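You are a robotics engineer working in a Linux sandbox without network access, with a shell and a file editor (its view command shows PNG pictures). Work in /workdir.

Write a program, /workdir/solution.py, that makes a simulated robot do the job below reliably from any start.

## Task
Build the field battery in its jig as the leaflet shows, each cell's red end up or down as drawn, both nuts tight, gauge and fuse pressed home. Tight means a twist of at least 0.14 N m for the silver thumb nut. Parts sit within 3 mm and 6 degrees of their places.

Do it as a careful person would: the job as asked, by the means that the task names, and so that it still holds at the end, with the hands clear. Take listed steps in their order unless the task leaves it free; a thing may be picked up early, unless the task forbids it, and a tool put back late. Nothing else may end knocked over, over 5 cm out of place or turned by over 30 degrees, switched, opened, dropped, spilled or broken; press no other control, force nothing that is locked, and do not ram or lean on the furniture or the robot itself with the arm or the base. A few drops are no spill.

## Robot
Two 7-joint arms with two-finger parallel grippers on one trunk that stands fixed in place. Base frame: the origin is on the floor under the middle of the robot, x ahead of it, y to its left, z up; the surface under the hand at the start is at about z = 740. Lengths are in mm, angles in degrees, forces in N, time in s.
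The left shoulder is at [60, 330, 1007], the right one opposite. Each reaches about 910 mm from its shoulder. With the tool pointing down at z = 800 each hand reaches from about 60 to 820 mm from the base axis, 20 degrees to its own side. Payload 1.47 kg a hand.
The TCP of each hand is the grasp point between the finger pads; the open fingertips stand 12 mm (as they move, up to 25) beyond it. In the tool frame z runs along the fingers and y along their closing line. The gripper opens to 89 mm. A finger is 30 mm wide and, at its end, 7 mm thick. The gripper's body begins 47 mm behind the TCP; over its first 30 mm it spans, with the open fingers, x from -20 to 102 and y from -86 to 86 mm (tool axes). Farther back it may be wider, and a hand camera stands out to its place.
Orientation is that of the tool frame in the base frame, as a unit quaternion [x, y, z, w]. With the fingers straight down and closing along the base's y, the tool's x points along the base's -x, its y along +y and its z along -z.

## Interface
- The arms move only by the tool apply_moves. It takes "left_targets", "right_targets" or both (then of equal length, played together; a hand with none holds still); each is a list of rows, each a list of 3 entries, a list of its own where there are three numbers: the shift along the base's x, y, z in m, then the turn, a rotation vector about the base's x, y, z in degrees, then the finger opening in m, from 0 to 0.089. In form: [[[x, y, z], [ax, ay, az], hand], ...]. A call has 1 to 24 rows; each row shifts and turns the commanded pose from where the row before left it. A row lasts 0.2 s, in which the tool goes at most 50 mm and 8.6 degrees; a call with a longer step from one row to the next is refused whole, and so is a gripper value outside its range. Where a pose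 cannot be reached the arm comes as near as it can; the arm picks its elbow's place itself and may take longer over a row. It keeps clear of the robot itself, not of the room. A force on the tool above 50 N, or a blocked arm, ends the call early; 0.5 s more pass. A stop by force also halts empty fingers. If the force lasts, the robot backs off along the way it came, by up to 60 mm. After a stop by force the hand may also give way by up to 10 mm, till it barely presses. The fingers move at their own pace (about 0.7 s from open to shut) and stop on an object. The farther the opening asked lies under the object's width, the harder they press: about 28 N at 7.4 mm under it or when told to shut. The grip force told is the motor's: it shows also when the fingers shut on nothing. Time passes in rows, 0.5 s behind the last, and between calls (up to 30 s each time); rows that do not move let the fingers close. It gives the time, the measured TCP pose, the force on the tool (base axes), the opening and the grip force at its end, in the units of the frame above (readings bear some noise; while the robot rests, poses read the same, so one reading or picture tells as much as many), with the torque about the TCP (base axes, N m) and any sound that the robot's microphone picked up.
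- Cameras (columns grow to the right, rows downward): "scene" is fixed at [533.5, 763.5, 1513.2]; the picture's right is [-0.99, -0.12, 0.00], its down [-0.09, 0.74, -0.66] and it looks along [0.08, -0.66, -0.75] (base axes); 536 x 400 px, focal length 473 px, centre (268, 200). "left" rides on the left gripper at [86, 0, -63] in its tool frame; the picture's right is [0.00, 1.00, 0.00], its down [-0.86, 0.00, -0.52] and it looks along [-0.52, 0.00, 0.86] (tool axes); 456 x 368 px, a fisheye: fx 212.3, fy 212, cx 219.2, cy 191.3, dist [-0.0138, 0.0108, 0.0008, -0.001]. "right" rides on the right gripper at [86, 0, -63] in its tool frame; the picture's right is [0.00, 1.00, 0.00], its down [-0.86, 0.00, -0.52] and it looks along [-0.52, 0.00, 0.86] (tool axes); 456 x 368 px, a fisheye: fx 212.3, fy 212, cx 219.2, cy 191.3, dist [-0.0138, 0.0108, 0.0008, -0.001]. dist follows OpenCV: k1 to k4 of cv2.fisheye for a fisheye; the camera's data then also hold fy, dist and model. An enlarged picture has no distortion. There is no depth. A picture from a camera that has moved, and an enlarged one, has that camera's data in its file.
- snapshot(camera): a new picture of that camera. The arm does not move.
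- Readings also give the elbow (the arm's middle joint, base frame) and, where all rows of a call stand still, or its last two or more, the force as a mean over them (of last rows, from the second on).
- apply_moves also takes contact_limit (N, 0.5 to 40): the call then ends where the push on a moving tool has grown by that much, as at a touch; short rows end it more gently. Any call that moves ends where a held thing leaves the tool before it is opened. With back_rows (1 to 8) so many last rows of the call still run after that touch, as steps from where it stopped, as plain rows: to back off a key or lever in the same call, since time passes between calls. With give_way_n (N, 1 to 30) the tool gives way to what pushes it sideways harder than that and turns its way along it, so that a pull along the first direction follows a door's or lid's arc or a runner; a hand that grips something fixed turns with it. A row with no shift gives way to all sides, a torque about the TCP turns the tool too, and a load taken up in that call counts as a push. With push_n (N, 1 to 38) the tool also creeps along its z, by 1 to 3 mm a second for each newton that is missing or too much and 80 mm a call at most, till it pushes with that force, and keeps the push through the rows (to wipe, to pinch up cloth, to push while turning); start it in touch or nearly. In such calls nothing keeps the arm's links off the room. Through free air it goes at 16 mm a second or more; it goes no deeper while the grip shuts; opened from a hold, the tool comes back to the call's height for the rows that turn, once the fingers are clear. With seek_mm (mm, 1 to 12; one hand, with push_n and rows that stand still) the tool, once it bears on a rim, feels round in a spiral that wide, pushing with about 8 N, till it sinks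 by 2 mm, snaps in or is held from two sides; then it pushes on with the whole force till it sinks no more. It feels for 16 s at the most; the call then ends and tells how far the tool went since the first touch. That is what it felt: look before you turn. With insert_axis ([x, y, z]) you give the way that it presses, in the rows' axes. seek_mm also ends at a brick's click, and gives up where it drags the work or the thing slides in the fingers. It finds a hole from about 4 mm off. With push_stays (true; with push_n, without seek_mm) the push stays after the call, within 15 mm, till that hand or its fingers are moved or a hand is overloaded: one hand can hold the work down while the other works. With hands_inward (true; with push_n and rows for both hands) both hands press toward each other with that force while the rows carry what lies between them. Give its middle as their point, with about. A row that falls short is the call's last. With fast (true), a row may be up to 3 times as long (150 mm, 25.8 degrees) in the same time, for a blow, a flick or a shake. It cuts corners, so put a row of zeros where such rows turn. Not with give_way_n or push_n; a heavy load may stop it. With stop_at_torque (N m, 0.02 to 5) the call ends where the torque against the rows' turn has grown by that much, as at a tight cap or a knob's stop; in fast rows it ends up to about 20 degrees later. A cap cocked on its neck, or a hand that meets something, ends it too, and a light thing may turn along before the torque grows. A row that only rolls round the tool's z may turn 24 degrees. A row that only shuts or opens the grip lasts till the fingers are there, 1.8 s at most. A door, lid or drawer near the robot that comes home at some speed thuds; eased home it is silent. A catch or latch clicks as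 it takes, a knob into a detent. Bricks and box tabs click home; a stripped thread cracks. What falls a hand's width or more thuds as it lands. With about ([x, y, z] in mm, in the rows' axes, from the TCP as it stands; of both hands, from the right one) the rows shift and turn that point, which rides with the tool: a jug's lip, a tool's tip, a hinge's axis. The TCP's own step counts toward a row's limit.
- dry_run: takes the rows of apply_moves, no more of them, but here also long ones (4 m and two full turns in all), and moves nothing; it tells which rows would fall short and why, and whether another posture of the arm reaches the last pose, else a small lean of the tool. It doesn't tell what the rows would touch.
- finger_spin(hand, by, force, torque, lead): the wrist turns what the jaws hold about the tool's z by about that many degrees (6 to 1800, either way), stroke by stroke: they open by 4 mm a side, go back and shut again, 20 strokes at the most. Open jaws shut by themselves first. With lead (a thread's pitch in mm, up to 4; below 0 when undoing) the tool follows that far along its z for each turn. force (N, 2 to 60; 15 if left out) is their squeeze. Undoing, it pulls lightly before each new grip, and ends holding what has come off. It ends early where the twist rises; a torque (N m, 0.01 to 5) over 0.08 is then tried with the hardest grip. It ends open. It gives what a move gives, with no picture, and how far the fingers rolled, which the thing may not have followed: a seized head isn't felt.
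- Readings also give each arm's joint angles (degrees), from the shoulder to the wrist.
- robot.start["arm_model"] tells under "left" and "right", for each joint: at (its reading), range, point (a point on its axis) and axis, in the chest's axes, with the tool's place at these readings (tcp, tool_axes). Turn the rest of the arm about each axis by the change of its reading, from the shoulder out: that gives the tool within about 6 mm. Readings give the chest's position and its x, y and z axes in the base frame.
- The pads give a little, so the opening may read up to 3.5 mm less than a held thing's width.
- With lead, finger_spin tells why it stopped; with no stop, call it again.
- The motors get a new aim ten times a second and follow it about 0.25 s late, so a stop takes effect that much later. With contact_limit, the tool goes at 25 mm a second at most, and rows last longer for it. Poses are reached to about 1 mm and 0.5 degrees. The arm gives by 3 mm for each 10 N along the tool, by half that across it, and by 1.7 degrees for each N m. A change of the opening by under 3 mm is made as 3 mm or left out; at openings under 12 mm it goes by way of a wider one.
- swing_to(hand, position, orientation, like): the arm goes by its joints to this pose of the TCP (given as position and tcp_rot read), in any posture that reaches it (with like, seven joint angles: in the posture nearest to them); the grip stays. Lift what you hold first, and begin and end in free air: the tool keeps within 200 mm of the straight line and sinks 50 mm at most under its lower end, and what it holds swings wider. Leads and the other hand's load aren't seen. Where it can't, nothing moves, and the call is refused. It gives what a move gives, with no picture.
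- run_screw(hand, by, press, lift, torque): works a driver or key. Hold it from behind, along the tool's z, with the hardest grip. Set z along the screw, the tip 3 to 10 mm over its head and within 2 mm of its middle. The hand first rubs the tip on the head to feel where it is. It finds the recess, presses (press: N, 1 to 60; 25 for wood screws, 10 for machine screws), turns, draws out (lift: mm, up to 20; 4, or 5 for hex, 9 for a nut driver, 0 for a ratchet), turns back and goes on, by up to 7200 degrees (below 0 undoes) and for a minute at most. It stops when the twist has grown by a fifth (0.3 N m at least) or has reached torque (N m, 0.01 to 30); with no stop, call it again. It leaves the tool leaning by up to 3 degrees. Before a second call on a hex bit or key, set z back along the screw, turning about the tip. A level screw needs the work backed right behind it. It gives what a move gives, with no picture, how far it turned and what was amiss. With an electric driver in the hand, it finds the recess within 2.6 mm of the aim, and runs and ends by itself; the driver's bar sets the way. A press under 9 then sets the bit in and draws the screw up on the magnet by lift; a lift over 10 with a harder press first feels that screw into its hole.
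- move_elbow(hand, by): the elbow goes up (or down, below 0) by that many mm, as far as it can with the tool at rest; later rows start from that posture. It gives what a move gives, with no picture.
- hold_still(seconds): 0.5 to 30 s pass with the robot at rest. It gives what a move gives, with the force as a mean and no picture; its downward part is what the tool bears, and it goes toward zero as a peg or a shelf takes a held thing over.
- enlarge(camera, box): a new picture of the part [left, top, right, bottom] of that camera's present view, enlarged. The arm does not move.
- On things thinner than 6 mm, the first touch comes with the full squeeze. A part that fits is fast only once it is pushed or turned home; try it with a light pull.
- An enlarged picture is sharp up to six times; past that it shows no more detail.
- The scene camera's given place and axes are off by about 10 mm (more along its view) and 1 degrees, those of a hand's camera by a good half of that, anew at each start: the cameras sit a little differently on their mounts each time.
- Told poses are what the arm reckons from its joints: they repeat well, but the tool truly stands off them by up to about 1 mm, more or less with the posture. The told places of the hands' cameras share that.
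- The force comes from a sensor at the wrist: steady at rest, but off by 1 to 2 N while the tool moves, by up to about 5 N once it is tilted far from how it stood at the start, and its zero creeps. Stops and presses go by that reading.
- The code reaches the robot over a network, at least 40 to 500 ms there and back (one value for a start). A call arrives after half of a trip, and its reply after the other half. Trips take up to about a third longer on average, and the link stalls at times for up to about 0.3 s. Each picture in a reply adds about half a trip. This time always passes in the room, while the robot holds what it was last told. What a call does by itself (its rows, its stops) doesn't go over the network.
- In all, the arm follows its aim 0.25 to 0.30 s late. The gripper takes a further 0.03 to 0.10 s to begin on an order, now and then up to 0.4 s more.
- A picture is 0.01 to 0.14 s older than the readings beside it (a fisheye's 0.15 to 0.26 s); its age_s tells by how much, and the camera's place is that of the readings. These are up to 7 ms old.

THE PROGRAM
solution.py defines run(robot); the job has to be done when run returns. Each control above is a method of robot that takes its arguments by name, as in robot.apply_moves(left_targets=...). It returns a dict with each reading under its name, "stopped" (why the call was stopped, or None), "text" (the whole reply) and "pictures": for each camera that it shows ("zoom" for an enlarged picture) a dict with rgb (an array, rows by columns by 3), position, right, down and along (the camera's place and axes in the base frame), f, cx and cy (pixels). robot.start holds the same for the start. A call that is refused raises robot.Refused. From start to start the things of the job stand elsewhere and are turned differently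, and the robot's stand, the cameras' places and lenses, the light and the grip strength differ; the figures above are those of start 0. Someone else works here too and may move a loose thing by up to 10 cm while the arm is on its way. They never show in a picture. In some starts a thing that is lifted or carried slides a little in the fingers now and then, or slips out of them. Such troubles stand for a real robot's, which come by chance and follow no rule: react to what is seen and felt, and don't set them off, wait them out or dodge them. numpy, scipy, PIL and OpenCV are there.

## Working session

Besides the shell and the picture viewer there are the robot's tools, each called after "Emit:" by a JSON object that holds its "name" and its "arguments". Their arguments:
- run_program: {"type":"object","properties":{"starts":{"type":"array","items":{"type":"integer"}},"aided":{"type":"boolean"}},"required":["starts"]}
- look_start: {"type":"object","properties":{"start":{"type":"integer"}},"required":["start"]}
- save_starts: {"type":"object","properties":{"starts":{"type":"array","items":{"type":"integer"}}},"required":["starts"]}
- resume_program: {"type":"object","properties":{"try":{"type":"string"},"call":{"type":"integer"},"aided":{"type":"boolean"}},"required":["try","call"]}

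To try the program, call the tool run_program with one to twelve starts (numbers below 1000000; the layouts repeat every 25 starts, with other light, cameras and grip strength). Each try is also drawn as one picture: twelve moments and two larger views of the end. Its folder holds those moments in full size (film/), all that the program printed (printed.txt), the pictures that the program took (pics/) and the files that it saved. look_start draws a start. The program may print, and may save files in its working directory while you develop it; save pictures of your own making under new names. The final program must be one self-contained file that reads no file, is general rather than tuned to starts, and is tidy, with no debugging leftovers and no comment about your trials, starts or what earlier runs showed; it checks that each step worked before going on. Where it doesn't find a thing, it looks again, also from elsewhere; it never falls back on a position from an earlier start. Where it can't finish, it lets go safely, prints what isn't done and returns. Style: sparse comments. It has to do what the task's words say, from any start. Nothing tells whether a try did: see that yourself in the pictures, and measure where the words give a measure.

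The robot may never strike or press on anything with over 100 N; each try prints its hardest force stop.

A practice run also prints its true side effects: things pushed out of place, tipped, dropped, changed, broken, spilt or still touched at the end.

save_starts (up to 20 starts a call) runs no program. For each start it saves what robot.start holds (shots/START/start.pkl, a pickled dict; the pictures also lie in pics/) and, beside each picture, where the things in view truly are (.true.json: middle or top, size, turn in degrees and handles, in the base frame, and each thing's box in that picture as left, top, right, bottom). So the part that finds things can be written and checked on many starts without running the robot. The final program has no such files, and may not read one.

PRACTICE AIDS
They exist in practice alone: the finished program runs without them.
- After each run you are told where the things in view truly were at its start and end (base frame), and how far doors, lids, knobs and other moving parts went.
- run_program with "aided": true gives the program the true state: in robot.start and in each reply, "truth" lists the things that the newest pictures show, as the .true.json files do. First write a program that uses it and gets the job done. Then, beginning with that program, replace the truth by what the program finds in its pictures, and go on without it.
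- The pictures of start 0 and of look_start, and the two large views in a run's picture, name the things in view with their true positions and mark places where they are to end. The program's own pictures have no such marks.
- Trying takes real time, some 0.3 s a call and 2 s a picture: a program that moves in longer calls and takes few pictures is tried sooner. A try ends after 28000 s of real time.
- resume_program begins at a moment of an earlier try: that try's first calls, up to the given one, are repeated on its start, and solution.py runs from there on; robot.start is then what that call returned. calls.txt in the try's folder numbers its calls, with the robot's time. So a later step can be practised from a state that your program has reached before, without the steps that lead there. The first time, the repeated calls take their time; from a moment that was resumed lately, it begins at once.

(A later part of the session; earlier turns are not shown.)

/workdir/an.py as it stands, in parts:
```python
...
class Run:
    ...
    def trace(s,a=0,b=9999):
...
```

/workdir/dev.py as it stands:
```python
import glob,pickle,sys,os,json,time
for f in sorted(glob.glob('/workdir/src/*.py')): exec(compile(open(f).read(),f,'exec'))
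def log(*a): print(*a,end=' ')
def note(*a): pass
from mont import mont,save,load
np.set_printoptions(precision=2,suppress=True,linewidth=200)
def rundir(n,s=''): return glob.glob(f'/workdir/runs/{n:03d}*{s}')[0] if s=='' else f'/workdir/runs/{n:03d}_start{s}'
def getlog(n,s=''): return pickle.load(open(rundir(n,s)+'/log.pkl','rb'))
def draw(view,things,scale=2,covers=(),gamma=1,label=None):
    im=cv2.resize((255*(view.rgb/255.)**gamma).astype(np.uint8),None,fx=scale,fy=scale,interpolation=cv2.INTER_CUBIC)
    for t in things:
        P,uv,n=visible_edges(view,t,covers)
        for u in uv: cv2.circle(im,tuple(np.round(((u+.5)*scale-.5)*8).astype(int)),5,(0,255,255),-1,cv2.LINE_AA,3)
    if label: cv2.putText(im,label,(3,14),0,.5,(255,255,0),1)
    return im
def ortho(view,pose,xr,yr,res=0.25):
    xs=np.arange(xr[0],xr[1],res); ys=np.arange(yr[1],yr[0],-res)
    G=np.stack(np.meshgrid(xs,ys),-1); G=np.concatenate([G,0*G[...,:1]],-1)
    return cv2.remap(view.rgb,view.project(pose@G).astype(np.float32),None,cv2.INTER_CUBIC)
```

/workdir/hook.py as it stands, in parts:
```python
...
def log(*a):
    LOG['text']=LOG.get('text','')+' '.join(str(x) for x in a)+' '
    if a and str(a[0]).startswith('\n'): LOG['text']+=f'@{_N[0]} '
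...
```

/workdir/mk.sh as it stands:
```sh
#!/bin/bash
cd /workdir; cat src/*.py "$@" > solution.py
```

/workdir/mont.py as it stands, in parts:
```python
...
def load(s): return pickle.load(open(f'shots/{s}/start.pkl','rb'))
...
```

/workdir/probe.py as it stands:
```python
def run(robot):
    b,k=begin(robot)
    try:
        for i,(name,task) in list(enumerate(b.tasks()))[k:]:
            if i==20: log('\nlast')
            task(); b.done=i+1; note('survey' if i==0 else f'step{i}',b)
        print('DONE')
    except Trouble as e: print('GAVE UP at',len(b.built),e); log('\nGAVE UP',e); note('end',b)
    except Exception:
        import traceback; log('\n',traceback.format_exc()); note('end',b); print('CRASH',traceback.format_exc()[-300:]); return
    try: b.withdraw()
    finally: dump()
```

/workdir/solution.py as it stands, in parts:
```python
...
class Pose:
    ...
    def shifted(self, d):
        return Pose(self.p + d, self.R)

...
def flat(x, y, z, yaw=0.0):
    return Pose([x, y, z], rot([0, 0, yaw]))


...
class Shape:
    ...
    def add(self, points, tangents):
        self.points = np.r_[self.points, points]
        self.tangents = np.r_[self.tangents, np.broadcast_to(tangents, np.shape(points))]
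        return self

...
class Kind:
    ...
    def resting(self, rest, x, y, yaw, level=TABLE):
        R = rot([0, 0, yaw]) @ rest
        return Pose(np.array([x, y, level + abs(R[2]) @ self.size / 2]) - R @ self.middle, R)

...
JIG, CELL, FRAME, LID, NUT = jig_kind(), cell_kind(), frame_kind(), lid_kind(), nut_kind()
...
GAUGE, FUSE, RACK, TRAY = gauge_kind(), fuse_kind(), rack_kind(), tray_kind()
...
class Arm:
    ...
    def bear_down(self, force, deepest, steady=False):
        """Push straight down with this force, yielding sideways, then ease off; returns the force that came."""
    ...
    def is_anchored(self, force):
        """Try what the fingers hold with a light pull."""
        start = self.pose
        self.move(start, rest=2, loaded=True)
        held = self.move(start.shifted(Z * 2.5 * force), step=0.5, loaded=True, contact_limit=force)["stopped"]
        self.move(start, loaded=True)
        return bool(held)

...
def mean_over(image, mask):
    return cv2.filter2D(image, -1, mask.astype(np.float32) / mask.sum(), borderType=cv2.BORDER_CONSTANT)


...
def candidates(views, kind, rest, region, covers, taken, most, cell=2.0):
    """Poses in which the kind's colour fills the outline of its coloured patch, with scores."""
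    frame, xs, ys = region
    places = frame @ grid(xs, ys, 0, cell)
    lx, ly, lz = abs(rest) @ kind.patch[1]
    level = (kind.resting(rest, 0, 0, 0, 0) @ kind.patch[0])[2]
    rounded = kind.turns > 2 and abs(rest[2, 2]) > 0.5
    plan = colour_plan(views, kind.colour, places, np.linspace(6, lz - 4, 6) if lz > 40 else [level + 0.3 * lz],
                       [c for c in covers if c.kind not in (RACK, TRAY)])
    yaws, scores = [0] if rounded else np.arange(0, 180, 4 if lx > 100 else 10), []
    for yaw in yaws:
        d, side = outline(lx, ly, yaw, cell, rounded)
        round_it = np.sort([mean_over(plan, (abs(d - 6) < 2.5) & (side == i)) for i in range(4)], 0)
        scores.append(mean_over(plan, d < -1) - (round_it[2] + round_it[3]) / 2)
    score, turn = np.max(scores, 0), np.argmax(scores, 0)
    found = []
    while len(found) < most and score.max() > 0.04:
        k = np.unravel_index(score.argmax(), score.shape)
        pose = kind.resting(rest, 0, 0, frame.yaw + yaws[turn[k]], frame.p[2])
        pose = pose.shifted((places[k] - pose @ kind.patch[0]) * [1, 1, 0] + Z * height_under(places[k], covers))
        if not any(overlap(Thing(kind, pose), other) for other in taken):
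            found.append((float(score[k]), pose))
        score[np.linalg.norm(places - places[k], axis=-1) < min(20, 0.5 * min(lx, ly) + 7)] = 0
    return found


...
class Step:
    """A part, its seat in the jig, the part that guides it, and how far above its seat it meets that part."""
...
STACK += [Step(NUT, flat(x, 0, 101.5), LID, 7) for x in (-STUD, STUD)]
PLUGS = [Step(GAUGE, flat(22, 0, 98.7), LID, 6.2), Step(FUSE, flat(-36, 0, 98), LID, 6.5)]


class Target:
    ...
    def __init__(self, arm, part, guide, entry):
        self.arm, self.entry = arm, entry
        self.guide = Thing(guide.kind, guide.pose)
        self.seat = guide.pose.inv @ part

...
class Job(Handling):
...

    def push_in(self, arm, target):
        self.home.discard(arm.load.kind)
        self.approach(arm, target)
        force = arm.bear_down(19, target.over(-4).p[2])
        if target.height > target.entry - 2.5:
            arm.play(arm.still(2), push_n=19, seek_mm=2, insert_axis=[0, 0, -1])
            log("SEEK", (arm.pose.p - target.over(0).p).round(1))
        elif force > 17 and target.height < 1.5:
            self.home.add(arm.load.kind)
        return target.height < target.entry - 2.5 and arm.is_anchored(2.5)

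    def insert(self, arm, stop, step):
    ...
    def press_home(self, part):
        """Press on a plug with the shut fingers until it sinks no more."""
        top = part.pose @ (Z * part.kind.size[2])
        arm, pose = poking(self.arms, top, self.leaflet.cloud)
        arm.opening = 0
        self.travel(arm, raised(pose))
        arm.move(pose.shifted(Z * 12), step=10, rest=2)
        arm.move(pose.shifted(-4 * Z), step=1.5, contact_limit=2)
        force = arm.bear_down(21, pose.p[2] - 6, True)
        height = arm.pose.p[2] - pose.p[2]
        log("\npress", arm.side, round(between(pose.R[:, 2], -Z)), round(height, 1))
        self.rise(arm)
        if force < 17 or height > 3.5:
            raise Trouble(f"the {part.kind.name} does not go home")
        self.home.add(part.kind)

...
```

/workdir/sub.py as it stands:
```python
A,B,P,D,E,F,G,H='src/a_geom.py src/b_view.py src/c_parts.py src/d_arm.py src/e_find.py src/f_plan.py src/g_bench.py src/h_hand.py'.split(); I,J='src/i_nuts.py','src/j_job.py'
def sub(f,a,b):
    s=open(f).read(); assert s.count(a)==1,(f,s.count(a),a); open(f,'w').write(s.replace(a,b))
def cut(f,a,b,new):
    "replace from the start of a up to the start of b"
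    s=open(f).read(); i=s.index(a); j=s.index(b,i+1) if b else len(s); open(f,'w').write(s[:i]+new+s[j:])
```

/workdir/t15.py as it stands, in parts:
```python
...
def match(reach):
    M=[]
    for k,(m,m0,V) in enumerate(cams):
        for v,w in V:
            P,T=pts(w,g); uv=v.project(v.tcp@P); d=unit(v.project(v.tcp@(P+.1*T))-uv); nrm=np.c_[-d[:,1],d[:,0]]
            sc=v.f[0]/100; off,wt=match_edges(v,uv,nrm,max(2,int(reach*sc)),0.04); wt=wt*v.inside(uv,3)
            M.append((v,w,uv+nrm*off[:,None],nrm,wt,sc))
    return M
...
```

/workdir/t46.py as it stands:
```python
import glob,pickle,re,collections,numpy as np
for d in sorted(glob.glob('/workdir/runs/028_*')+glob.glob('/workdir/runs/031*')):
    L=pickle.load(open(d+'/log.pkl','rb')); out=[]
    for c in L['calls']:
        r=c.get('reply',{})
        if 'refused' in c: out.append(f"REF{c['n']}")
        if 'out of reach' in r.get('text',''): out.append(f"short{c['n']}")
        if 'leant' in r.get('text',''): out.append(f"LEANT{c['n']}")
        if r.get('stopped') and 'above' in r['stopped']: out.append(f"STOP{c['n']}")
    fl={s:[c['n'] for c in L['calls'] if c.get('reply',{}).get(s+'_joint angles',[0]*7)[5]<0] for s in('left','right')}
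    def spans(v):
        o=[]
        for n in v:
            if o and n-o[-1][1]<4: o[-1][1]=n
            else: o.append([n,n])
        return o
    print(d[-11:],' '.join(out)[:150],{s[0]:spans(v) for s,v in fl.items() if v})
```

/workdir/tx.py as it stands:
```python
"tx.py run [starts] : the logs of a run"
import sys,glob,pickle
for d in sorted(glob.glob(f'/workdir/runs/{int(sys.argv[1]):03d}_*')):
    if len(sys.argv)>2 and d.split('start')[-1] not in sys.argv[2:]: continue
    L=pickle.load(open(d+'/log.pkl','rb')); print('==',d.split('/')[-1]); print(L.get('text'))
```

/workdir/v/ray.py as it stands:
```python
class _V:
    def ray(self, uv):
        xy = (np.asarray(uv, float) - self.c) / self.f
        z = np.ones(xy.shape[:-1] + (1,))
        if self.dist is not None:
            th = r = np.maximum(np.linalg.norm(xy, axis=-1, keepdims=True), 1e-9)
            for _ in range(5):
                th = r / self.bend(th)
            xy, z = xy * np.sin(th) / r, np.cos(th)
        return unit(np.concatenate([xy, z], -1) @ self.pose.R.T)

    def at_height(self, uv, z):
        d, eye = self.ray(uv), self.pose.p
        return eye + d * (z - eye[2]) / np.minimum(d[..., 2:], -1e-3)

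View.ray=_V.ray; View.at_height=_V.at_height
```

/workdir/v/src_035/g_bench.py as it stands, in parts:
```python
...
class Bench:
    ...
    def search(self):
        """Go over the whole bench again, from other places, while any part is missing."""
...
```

View /workdir/v/z.png

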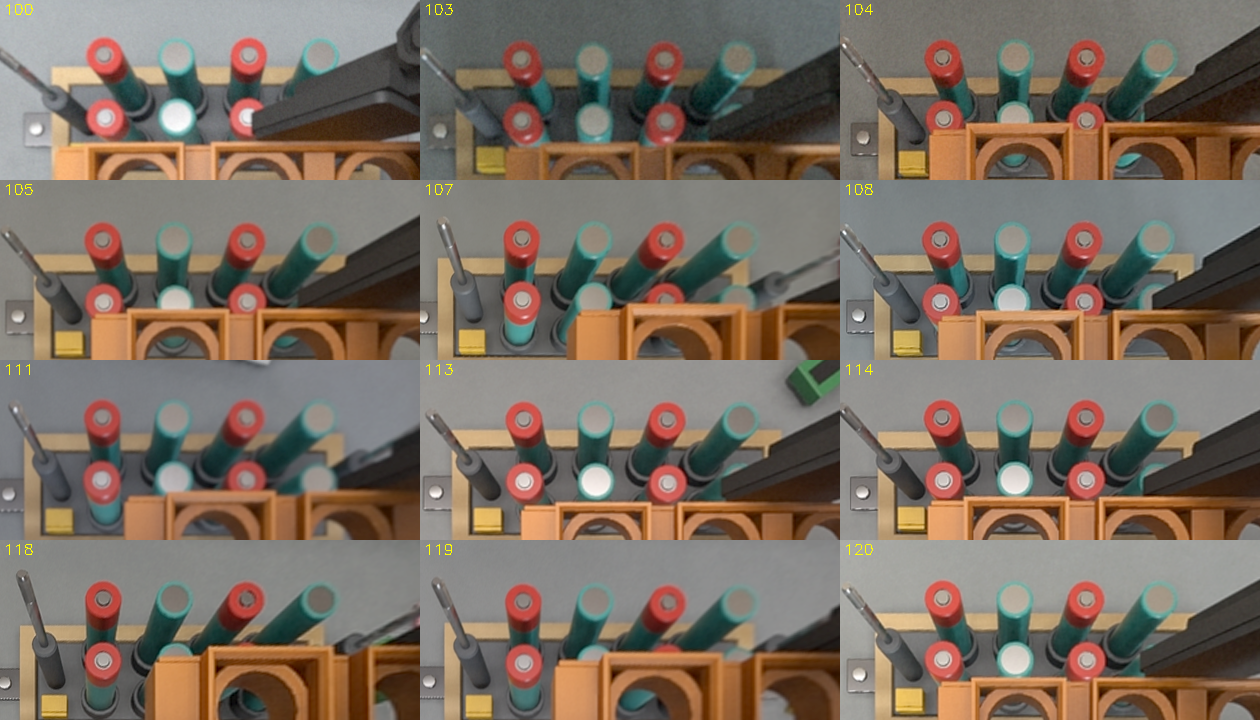

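View /workdir/v/y.png

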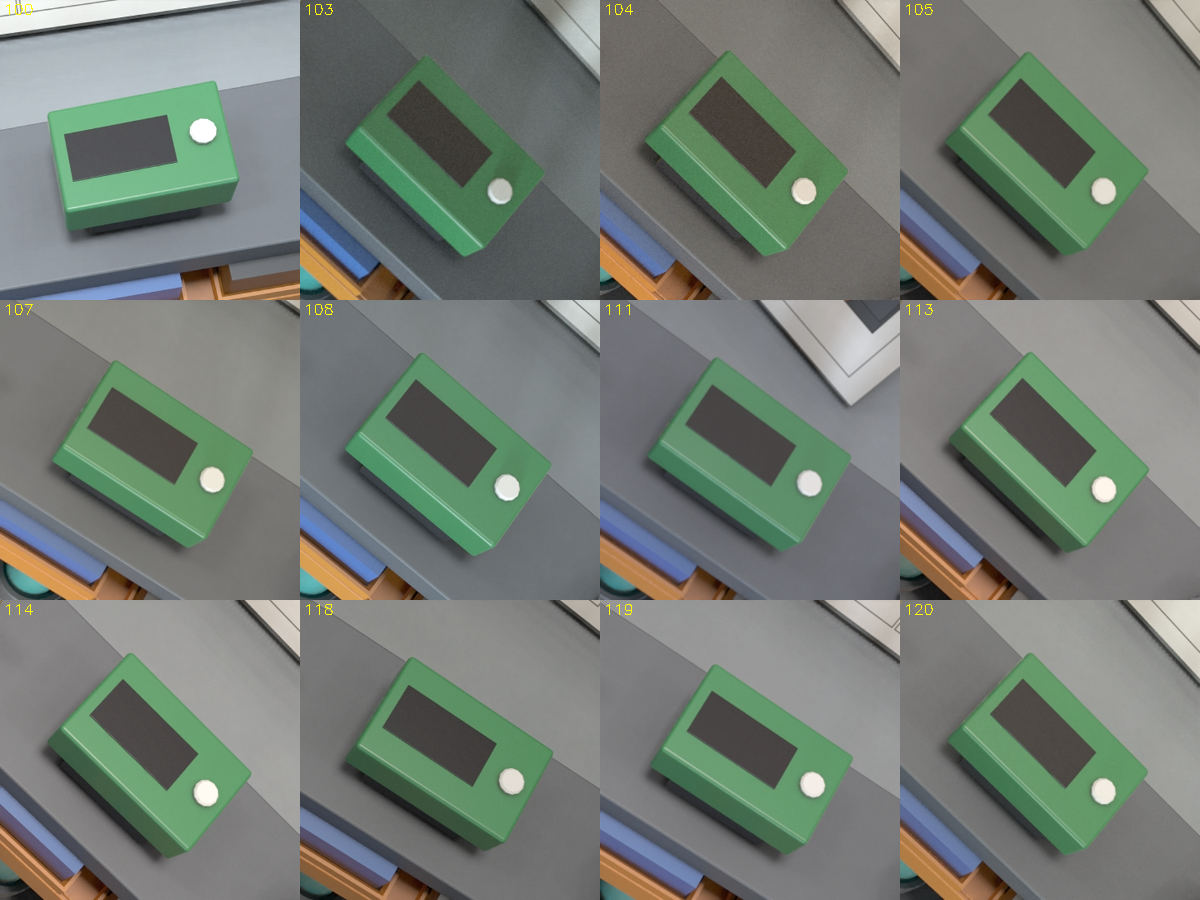

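```bash
cd /workdir && python tx.py 35 113 | grep -A3 "pick gauge" | cut -c1-900 | head -5; python tx.py 35 111 | grep -A1 "pick black" | cut -c1-200; python tx.py 35 120 | grep -A1 "pick fuse" | cut -c1-200;  python tx.py 35 108 | grep -B1 -A1 "other way" | cut -c1-200; sed -i "s#glob.glob('/workdir/runs/028_\*')+glob.glob('/workdir/runs/031\*')#glob.glob('/workdir/runs/%03d_*'%int(__import__('sys').argv[1]))#" t46.py; python t46.py 35
```

```text
pick gauge right 6.1 tilt 50 @743 s0.98 r0.92 s0.83 s0.81 s0.68 m0.73 SLID 0.88 [-1.1 -0.1 -0.1] [-0. -5.  0.] a0.88 m0.89 a0.87 10.1:0/0 9.9:4/1 9.9:7/1 9.9:11/2 9.9:13/3 9.8:15/2 9.6:16/1 9.3:16/1 8.8:16/1 7.8:17/1 7.5:18/1 7.4:19/2 7.4:20/1 m0.66 SLID 0.91 [0.5 0.  0.7] [-0.  1.  0.] a0.86 m0.93 a0.87 10.5:-0/0 7.8:1/0 7.7:5/1 7.6:8/1 7.5:11/3 7.4:14/1 7.3:15/2 7.3:17/2 7.4:17/1 7.4:18/1 7.3:20/2 m0.91 a0.91 m0.92 a0.87 10.5:-0/0 8.0:1/0 7.9:4/1 7.6:8/3 7.5:11/2 7.4:14/1 7.3:16/2 7.3:16/1 7.2:17/1 7.2:19/1 7.2:20/1 
TROUBLE the gauge does not go into its place @830 put down NOSWING m0.64 SLID 0.82 [ 2.1 -0.  -2. ] [-0. -1.  0.] end 1.4 
pick gauge right 2.6 tilt 10 @841 s0.98 r1.19 s0.97 s0.97 s0.89 m0.86 a0.87 m0.87 a0.84 10.9:1/0 9.6:3/1 9.2:6/1 9.0:10/2 8.8:12/3 8.3:14/3 7.6:15/4 6.5:15/2 3.7:13/1 3.7:15/1 3.7:16/1 3.6:17/1 3.6:18/1 3.6:19/2 s0.77 r0.38 
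pick fuse left 6.8 tilt 0 @881 s0.94 r0.25 s0.91 s0.88 s0.84 m0.89 a0.82 m0.90 a0.84 10.9:1/1 9.9:4/2 9.4:7/4 8.8:9/3 7.3:11/4 6.8:13/2 6.3:15/3 3.1:14/1 3.1:13/0 3.0:15/0 2.9:17/3 2.8:17/2 2.7:19/2 2.6:19/0 2.8:20/0 s0.93 
last @929 s0.93 s0.93 s0.98 s0.93 
pick black block right 5.4 tilt 0 @386 s0.97 r1.05 s0.01 
TROUBLE the black block does not show between the fingers @391 bla2.30 astray [1.34 1.04 1.03] (False, [191.0, -202.0, 7.0]) 
pick black block right 5.3 tilt 0 @396 s0.88 r0.87 s0.97 s0.87 s0.63 m0.88 a0.85 m0.91 a0.82 in -4.7 end -0.1 s0.93 
pick lid right 5.2 tilt 10 @419 s0.90 s0.92 s0.91 s0.92 m0.95 a0.81 t-0.1 t0.1 end 0.2 s0.93 
pick fuse right 6.8 tilt 0 @812 s0.43 
TROUBLE the fuse is not as it was @814 fus1.87 astray [1.4 1.4 1.4] (True, [243.0, 46.0, 8.0]) 
pick fuse right 7.6 tilt 7 @818 s0.96 s0.93 s0.94 s0.82 put down m0.83 end -2.2 
pick fuse left 4.9 tilt 0 @838 s0.86 r0.14 s0.84 s0.84 s0.72 m0.80 a0.76 m0.88 a0.76 11.2:2/0 10.3:5/2 9.5:7/4 9.0:9/2 7.9:11/2 7.4:13/3 6.9:15/2 3.6:12/0 3.5:13/1 3.4:16/3 3.3:16/1 3.2:17/1 2.9:18/1 
last @889 s0.97 s0.95 s0.95 s0.93 
pick cell right 2.5 tilt 20 @186 s0.76 r-0.36 
TROUBLE the cell lies the other way round @192 
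pick cell right 2.5 tilt 20 @192 s0.94 r0.59 s0.93 s0.93 s0.89 m0.90 a0.95 m0.94 a0.91 in -4.0 end 0.2 s0.93 r0.58 
35_start100  {'l': [[26, 29], [817, 818], [823, 823]]}
35_start103  {'r': [[21, 24]]}
35_start104  {'r': [[20, 23], [62, 71]]}
35_start105  {'r': [[21, 24], [820, 827], [833, 836]]}
35_start107  {}
35_start108  {'l': [[117, 124], [142, 147]], 'r': [[21, 24], [408, 413]]}
35_start111  {'l': [[141, 146]], 'r': [[21, 24]]}
35_start113 REF163 REF563 {'r': [[21, 24], [341, 350], [747, 760], [835, 841]]}
35_start114  {'l': [[268, 277]], 'r': [[21, 24]]}
35_start118  {'l': [[448, 460]]}
35_start119  {}
35_start120  {'l': [[115, 124]], 'r': [[21, 24], [63, 72], [834, 837]]}
```

```bash
cd /workdir && python tx.py 35 118 | grep -A2 "pick gauge" | cut -c1-600; python - <<'EOF'
from an import *
r=Run(35,118); r.trace(726,760)
EOF
```

```text
pick gauge right 4.3 tilt 30 @703 s0.50 
TROUBLE the gauge is not as it was @705 gau2.21 astray [1.46 1.28 1.28] (False, [149.0, 6.0, 9.0]) 
pick gauge right 4.3 tilt 30 @709 s0.62 r1.09 s0.61 s0.65 s0.51 m0.92 a0.63 m0.91 a0.79 9.8:-0/0 7.3:-0/0 5.1:1/1 5.0:7/2 5.0:10/3 4.9:13/3 4.2:14/2 3.5:14/0 2.0:15/1 0.8:14/1 -0.2:15/1 m0.54 SLID 0.79 [ 1.4  0.  -0.8] [-0. -1.  0.] a0.61 m0.82 a0.69 10.7:-0/0 8.0:1/1 6.8:4/2 6.1:7/3 6.0:11/3 5.8:13/3 5.3:14/3 3.9:14/1 1.0:13/1 0.9:15/1 0.9:17/2 0.9:17/1 0.8:18/1 0.7:20/1 s0.89 r0.93 
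pick fuse right 11.6 tilt 0 @772 s0.89 r0.26 s0.78 s0.79 s0.74 m0.89 a0.83 m0.93 a0.89 11.0:1/0 10.0:3/1 9.2:7/3 8.8:10/3 8.5:14/5 6.7:13/3 6.4:14/1 3.3:11/0 3.2:14/1 3.0:17/3 3.0:16/0 2.9:18/1 2.9:19/2 s0.95 
last @814 s0.96 s0.96 s0.96 s0.93 
726 enlarge
727 apply r 1 d=-0.3,-0.1,-1.9 w=0 g=28  > 650.0,-192.4,878.9 F=0.8,0.3,-1.4 M=-0.07,0.01,-0.05 w=40.0 g=27.9 
728 apply r 3 d=0.0,0.0,0.0 w=0 g=28  > 650.0,-192.4,879.0 F=0.9,0.1,-1.4 M=-0.05,0.02,-0.05 w=40.0 g=27.6 
729 apply r 4 d=0.0,0.0,-3.0 w=0 g=28  > 650.1,-192.2,875.8 F=0.9,0.4,-1.7 M=-0.08,-0.01,-0.07 w=40.0 g=27.8 
730 apply r 4 d=-0.0,0.0,-3.0 w=0 g=28  > 649.8,-192.2,873.3 F=0.7,0.3,-1.7 M=-0.06,-0.03,-0.06 w=40.0 g=28.0 
731 apply r 4 d=-0.0,-0.0,-3.0 w=0 g=28  > 650.2,-192.4,871.1 F=2.0,-0.1,0.2 M=-0.07,-0.02,-0.05 w=40.0 g=27.6 
732 apply r 4 d=0.2,-0.0,-3.0 w=0 g=28  > 650.3,-192.4,871.0 F=-0.7,-1.0,5.3 M=-0.01,0.06,-0.03 w=40.0 g=27.9 
733 apply r 4 d=-0.4,-0.3,-3.0 w=0 g=28  > 650.3,-192.4,871.0 F=-0.7,-1.6,8.8 M=0.05,0.09,-0.02 w=40.0 g=28.0 
734 apply r 4 d=-0.5,-0.4,-2.7 w=0 g=28  > 650.5,-192.3,870.9 F=-1.8,-1.2,11.2 M=0.08,0.11,-0.01 w=40.0 g=28.1 
735 apply r 4 d=-0.7,-0.4,-1.9 w=0 g=28  > 650.7,-192.0,870.2 F=-0.2,-1.2,12.1 M=0.11,0.07,-0.03 w=40.0 g=27.9 
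736 apply r 4 d=-0.3,-0.3,-1.6 w=0 g=28  > 650.9,-192.1,869.5 F=1.4,0.1,12.8 M=0.10,0.04,-0.06 w=40.0 g=27.2 
737 apply r 4 d=0.1,-0.0,-1.4 w=0 g=28  > 651.3,-192.3,868.0 F=2.0,0.4,12.5 M=0.00,0.04,-0.08 w=40.0 g=28.0 
738 apply r 4 d=0.2,0.0,-1.3 w=0 g=28  > 651.5,-192.4,866.8 F=1.7,0.4,12.3 M=-0.02,0.07,-0.07 w=40.0 g=27.9 
739 apply r 4 d=0.2,0.1,-1.5 w=0 g=28  > 651.7,-192.3,865.8 F=0.9,-0.6,13.4 M=-0.09,0.07,-0.08 w=40.0 g=27.6 
740 apply r 6 d=3.3,1.6,12.1 w=1 g=28  > 651.5,-192.3,865.8 F=1.1,0.2,-0.9 M=-0.07,0.01,-0.06 w=40.0 g=28.2 
741 apply r 3 d=-0.2,0.0,-0.0 w=0 g=28  > 651.7,-192.3,865.8 F=1.1,0.3,-1.5 M=-0.07,0.03,-0.07 w=40.0 g=28.0 
742 apply r 13 d=0.0,0.0,6.2 w=0 g=28 {'contact_limit': 2.5} > 651.8,-192.2,871.7 F=0.8,0.2,-1.6 M=-0.07,0.00,-0.06 w=40.0 g=27.5 
743 apply r 1 d=0.0,0.0,-6.3 w=0 g=28  > 651.8,-191.9,866.5 F=0.9,0.1,-1.6 M=-0.05,0.00,-0.05 w=40.0 g=28.0 
744 apply r 4 d=0.0,0.0,17.7 w=0 g=28  > 651.8,-192.0,883.4 F=1.0,0.1,-1.5 M=-0.05,0.02,-0.05 w=40.0 g=27.9 
745 apply r 1 d=0.2,0.2,16.0 w=0 g=28  > 651.4,-191.5,899.7 F=1.1,0.3,-1.5 M=-0.07,0.02,-0.06 w=40.0 g=27.6 
746 apply r 4 d=-2.2,-0.6,-0.2 w=1 g=28  > 649.7,-192.8,899.6 F=1.0,0.4,-1.4 M=-0.08,0.03,-0.07 w=40.0 g=27.6 
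747 enlarge
748 apply r 4 d=-1.2,-0.0,-19.6 w=1 g=28 {'contact_limit': 6} > 648.0,-193.0,879.2 F=0.9,0.2,-1.7 M=-0.06,-0.01,-0.05 w=40.0 g=27.9 
749 enlarge
750 apply r 1 d=0.2,0.8,-1.9 w=0 g=28  > 648.3,-192.1,878.4 F=0.9,0.2,-1.6 M=-0.06,-0.02,-0.05 w=40.0 g=27.7 
751 apply r 3 d=0.0,0.0,0.0 w=0 g=28  > 648.3,-192.0,878.4 F=0.9,0.1,-1.6 M=-0.06,-0.01,-0.05 w=40.0 g=27.7 
752 apply r 4 d=0.0,0.0,-3.0 w=0 g=28  > 648.3,-191.9,875.3 F=1.0,0.0,-1.7 M=-0.05,0.00,-0.04 w=40.0 g=27.6 
753 apply r 4 d=0.0,-0.0,-3.0 w=0 g=28  > 648.1,-191.5,872.6 F=0.5,0.7,-0.4 M=-0.06,0.00,-0.05 w=40.0 g=27.9 
754 apply r 4 d=-0.1,0.1,-3.0 w=0 g=28  > 648.2,-191.5,871.4 F=-0.7,-0.2,2.8 M=-0.05,0.02,-0.04 w=40.0 g=27.8 
755 apply r 4 d=-0.4,-0.0,-3.0 w=0 g=28  > 648.4,-191.0,870.7 F=-2.0,-0.7,5.5 M=-0.08,0.04,-0.04 w=40.0 g=27.3 
756 apply r 4 d=-0.7,-0.2,-3.0 w=0 g=28  > 648.2,-191.0,870.6 F=-2.1,-0.4,9.6 M=-0.04,0.05,-0.03 w=40.0 g=28.6 
757 apply r 4 d=-0.8,-0.1,-2.4 w=0 g=28  > 648.1,-191.2,870.4 F=-1.4,-0.6,11.5 M=-0.03,0.02,-0.02 w=40.0 g=28.0 
758 apply r 4 d=-0.7,-0.2,-1.7 w=0 g=28  > 648.1,-191.5,869.9 F=-2.0,-0.9,12.6 M=-0.04,0.03,-0.02 w=40.0 g=27.6 
759 apply r 4 d=-0.8,-0.3,-1.4 w=0 g=28  > 647.9,-191.5,868.5 F=0.4,-0.4,12.1 M=-0.08,-0.05,-0.05 w=40.0 g=28.0 
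760 apply r 4 d=-0.1,-0.2,-1.6 w=0 g=28  > 647.9,-191.7,865.6 F=1.3,-0.2,10.9 M=-0.11,-0.01,-0.05 w=40.0 g=27.5 
```

```bash
cd /workdir && cat > t58.py <<'EOF'
import glob,pickle,re,numpy as np
o=[]
for d in sorted(glob.glob('runs/02[8-9]_*')+glob.glob('runs/03[015]*')):
    L=pickle.load(open(d+'/log.pkl','rb'))
    g=np.percentile([max(c['reply'].get('left_grasp_force',0),c['reply'].get('right_grasp_force',0)) for c in L['calls'] if 'reply' in c],90)
    for line in L['text'].split('\n'):
        if line.startswith('pick fuse') and 'put down' not in line:
            m=re.search(r'((?:-?\d+\.\d:-?\d+/\d+ )+)',line)
            if m:
                q=re.findall(r'(-?\d+\.\d):(-?\d+)/(\d+)',m.group(1))
                if float(q[-1][0])<1.5: o.append(f"{d[5:8]}/{d.split('start')[1]} g{g:.0f} t{line.split()[5]} "+' '.join(f'{float(a)-4:.1f}:{b}' for a,b,c in q[3:]))
                else: print(f'{g:.0f}',end=' ')
print(); print('\n'.join(o))
EOF
python t58.py
```

```text
26 28 28 28 28 28 28 28 28 28 25 28 28 28 28 28 28 28 28 25 
028/51 g28 t0 4.4:13 3.3:14 3.1:14 0.0:12 -0.2:14 -0.9:18 -1.0:17 -1.6:18 -2.6:18 -3.6:18 -4.3:18
028/52 g28 t0 3.9:9 3.3:12 2.7:13 2.5:14 2.3:15 -0.9:13 -1.0:15 -1.1:16 -1.3:17 -1.5:18 -3.1:18 -3.6:18 -5.1:18
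028/60 g28 t0 5.4:9 4.7:11 4.2:13 1.2:11 1.1:13 0.9:16 0.8:17 0.7:18 0.5:19 -2.9:17 -3.1:17 -4.1:17
030/47 g28 t0 4.9:13 3.3:12 2.9:14 -0.5:12 -0.6:15 -0.7:17 -0.9:18 -0.9:18 -1.4:18 -3.2:18 -3.4:19 -4.4:19
031/77 g24 t0 4.5:9 4.6:13 4.3:13 2.3:13 2.0:15 -1.2:13 -1.3:15 -1.3:16 -1.4:17 -1.5:18 -2.4:18 -3.6:18 -4.4:19
031/87 g28 t0 4.4:10 3.2:12 2.5:14 2.1:15 -0.7:12 -0.9:15 -0.9:16 -1.2:18 -1.6:18 -2.5:18 -4.1:18
031/92 g22 t0 4.7:9 3.5:11 3.0:13 2.4:15 -0.9:13 -1.0:13 -1.0:16 -1.1:17 -1.2:18 -1.4:18 -2.2:19 -2.7:19
035/100 g28 t0 3.5:8 3.1:10 3.0:13 1.6:13 1.3:14 -1.8:12 -1.9:14 -2.0:15 -2.1:16 -2.2:17 -2.3:18 -3.5:18 -4.0:19 -4.8:19
035/103 g28 t0 4.8:11 4.5:13 4.3:14 2.5:14 2.2:15 -1.0:13 -1.1:14 -1.1:16 -1.2:17 -1.4:18 -2.1:18 -3.5:18 -4.0:18
035/104 g28 t0 4.1:9 3.9:12 2.3:12 1.8:14 1.7:15 -1.3:12 -1.4:15 -1.5:16 -1.6:17 -2.7:18 -3.4:18 -4.2:18
035/120 g27 t0 5.0:9 3.9:11 3.4:13 2.9:15 -0.4:12 -0.5:13 -0.6:16 -0.7:16 -0.8:17 -1.1:18 -1.1:18 -2.2:18 -3.1:18 -3.6:19 -5.0:19
```

```bash
cd /workdir && python - <<'EOF'
from sub import *
sub(E,"mask.astype(np.float32) / mask.sum()","mask.astype(np.float32) / max(1, int(mask.sum()))")
sub(E,'''    lx, ly, lz = abs(rest) @ kind.patch[1]
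    level = (kind.resting(rest, 0, 0, 0, 0) @ kind.patch[0])[2]
''','''    middle, size = (kind.middle, kind.size) if kind.sides and rest[2, 2] < 0.5 else kind.patch
    lx, ly, lz = abs(rest) @ size
    level = (kind.resting(rest, 0, 0, 0, 0) @ middle)[2]
''')
sub(E,"pose.shifted((places[k] - pose @ kind.patch[0]) * [1, 1, 0]","pose.shifted((places[k] - pose @ middle) * [1, 1, 0]")
sub(J,'''        self.arm, self.entry = arm, entry
''','''        self.arm, self.entry, self.stalls = arm, entry, 0
''')
sub(J,'''    def push_in(self, arm, target):
''','''    def push_in(self, arm, target):
        """Push a plug in; one that slides in the fingers twice is left standing in its socket, to be pressed."""
''')
sub(J,'''        elif force > 17 and target.height < 1.5:
            self.home.add(arm.load.kind)
        return target.height < target.entry - 2.5 and arm.is_anchored(2.5)
''','''        elif force < PRESS:
            target.stalls += 1
        elif target.height < 1.5:
            self.home.add(arm.load.kind)
        return target.height < target.entry - 2.5 and (target.stalls > 1 or arm.is_anchored(2.5))
''')
sub(J,"if force < 17 or height > 3.5:","if force < PRESS or height > 3.5:")
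sub(J,"arm.bear_down(19, target","arm.bear_down(PRESS + 2, target")
sub(J,"push_n=19, seek_mm=2","push_n=PRESS + 2, seek_mm=2")
sub(J,"arm.bear_down(21, pose","arm.bear_down(PRESS + 4, pose")
sub(J,'''Step(FUSE, flat(-36, 0, 98), LID, 6.5)]
''','''Step(FUSE, flat(-36, 0, 98), LID, 6.5)]
PRESS = 17
''')
EOF
cat > fin.py <<'EOF'
"build the clean solution.py and list unused names"
import glob,re,ast,collections
s=''.join(open(f).read() for f in sorted(glob.glob('/workdir/src/*.py')))
s=''.join(l for l in s.splitlines(True) if not re.match(r'\s*(log|note)\(',l))
s=re.sub(r'\n+# -{20}',lambda m:'\n\n\n# '+'-'*20,s)
t=ast.parse(s); open('/workdir/solution.py','w').write(s)
use=collections.Counter([n.id for n in ast.walk(t) if isinstance(n,ast.Name) and isinstance(n.ctx,ast.Load)]+[n.attr for n in ast.walk(t) if isinstance(n,ast.Attribute) and isinstance(n.ctx,ast.Load)])
defs=[n.name for n in ast.walk(t) if isinstance(n,(ast.FunctionDef,ast.ClassDef))]+[n.id for n in ast.walk(t) if isinstance(n,ast.Name) and isinstance(n.ctx,ast.Store)]+[n.attr for n in ast.walk(t) if isinstance(n,ast.Attribute) and isinstance(n.ctx,ast.Store)]+[a.asname or a.name for n in ast.walk(t) if isinstance(n,(ast.Import,ast.ImportFrom)) for a in n.names]
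print('unused',{d for d in defs if not use[d] and not d.startswith('_')})
for f in ast.walk(t):
    if isinstance(f,ast.FunctionDef):
        ld={n.id for n in ast.walk(f) if isinstance(n,ast.Name) and isinstance(n.ctx,ast.Load)}
        u=({n.id for n in ast.walk(f) if isinstance(n,ast.Name) and isinstance(n.ctx,ast.Store)}|{a.arg for a in f.args.args})-ld-{'_','self'}
        if u: print(f.name,u)
print(len(s.splitlines()),'lines; longest',max(map(len,s.splitlines())),'; log' ,len(re.findall(r'\b(log|note)\(',s.replace('np.log(',''))))
EOF
python fin.py; ./mk.sh hook.py probe.py && python -c "import solution" && cp -r src v/src_036
```

```text
unused set()
2192 lines; longest 135 ; log 0
```

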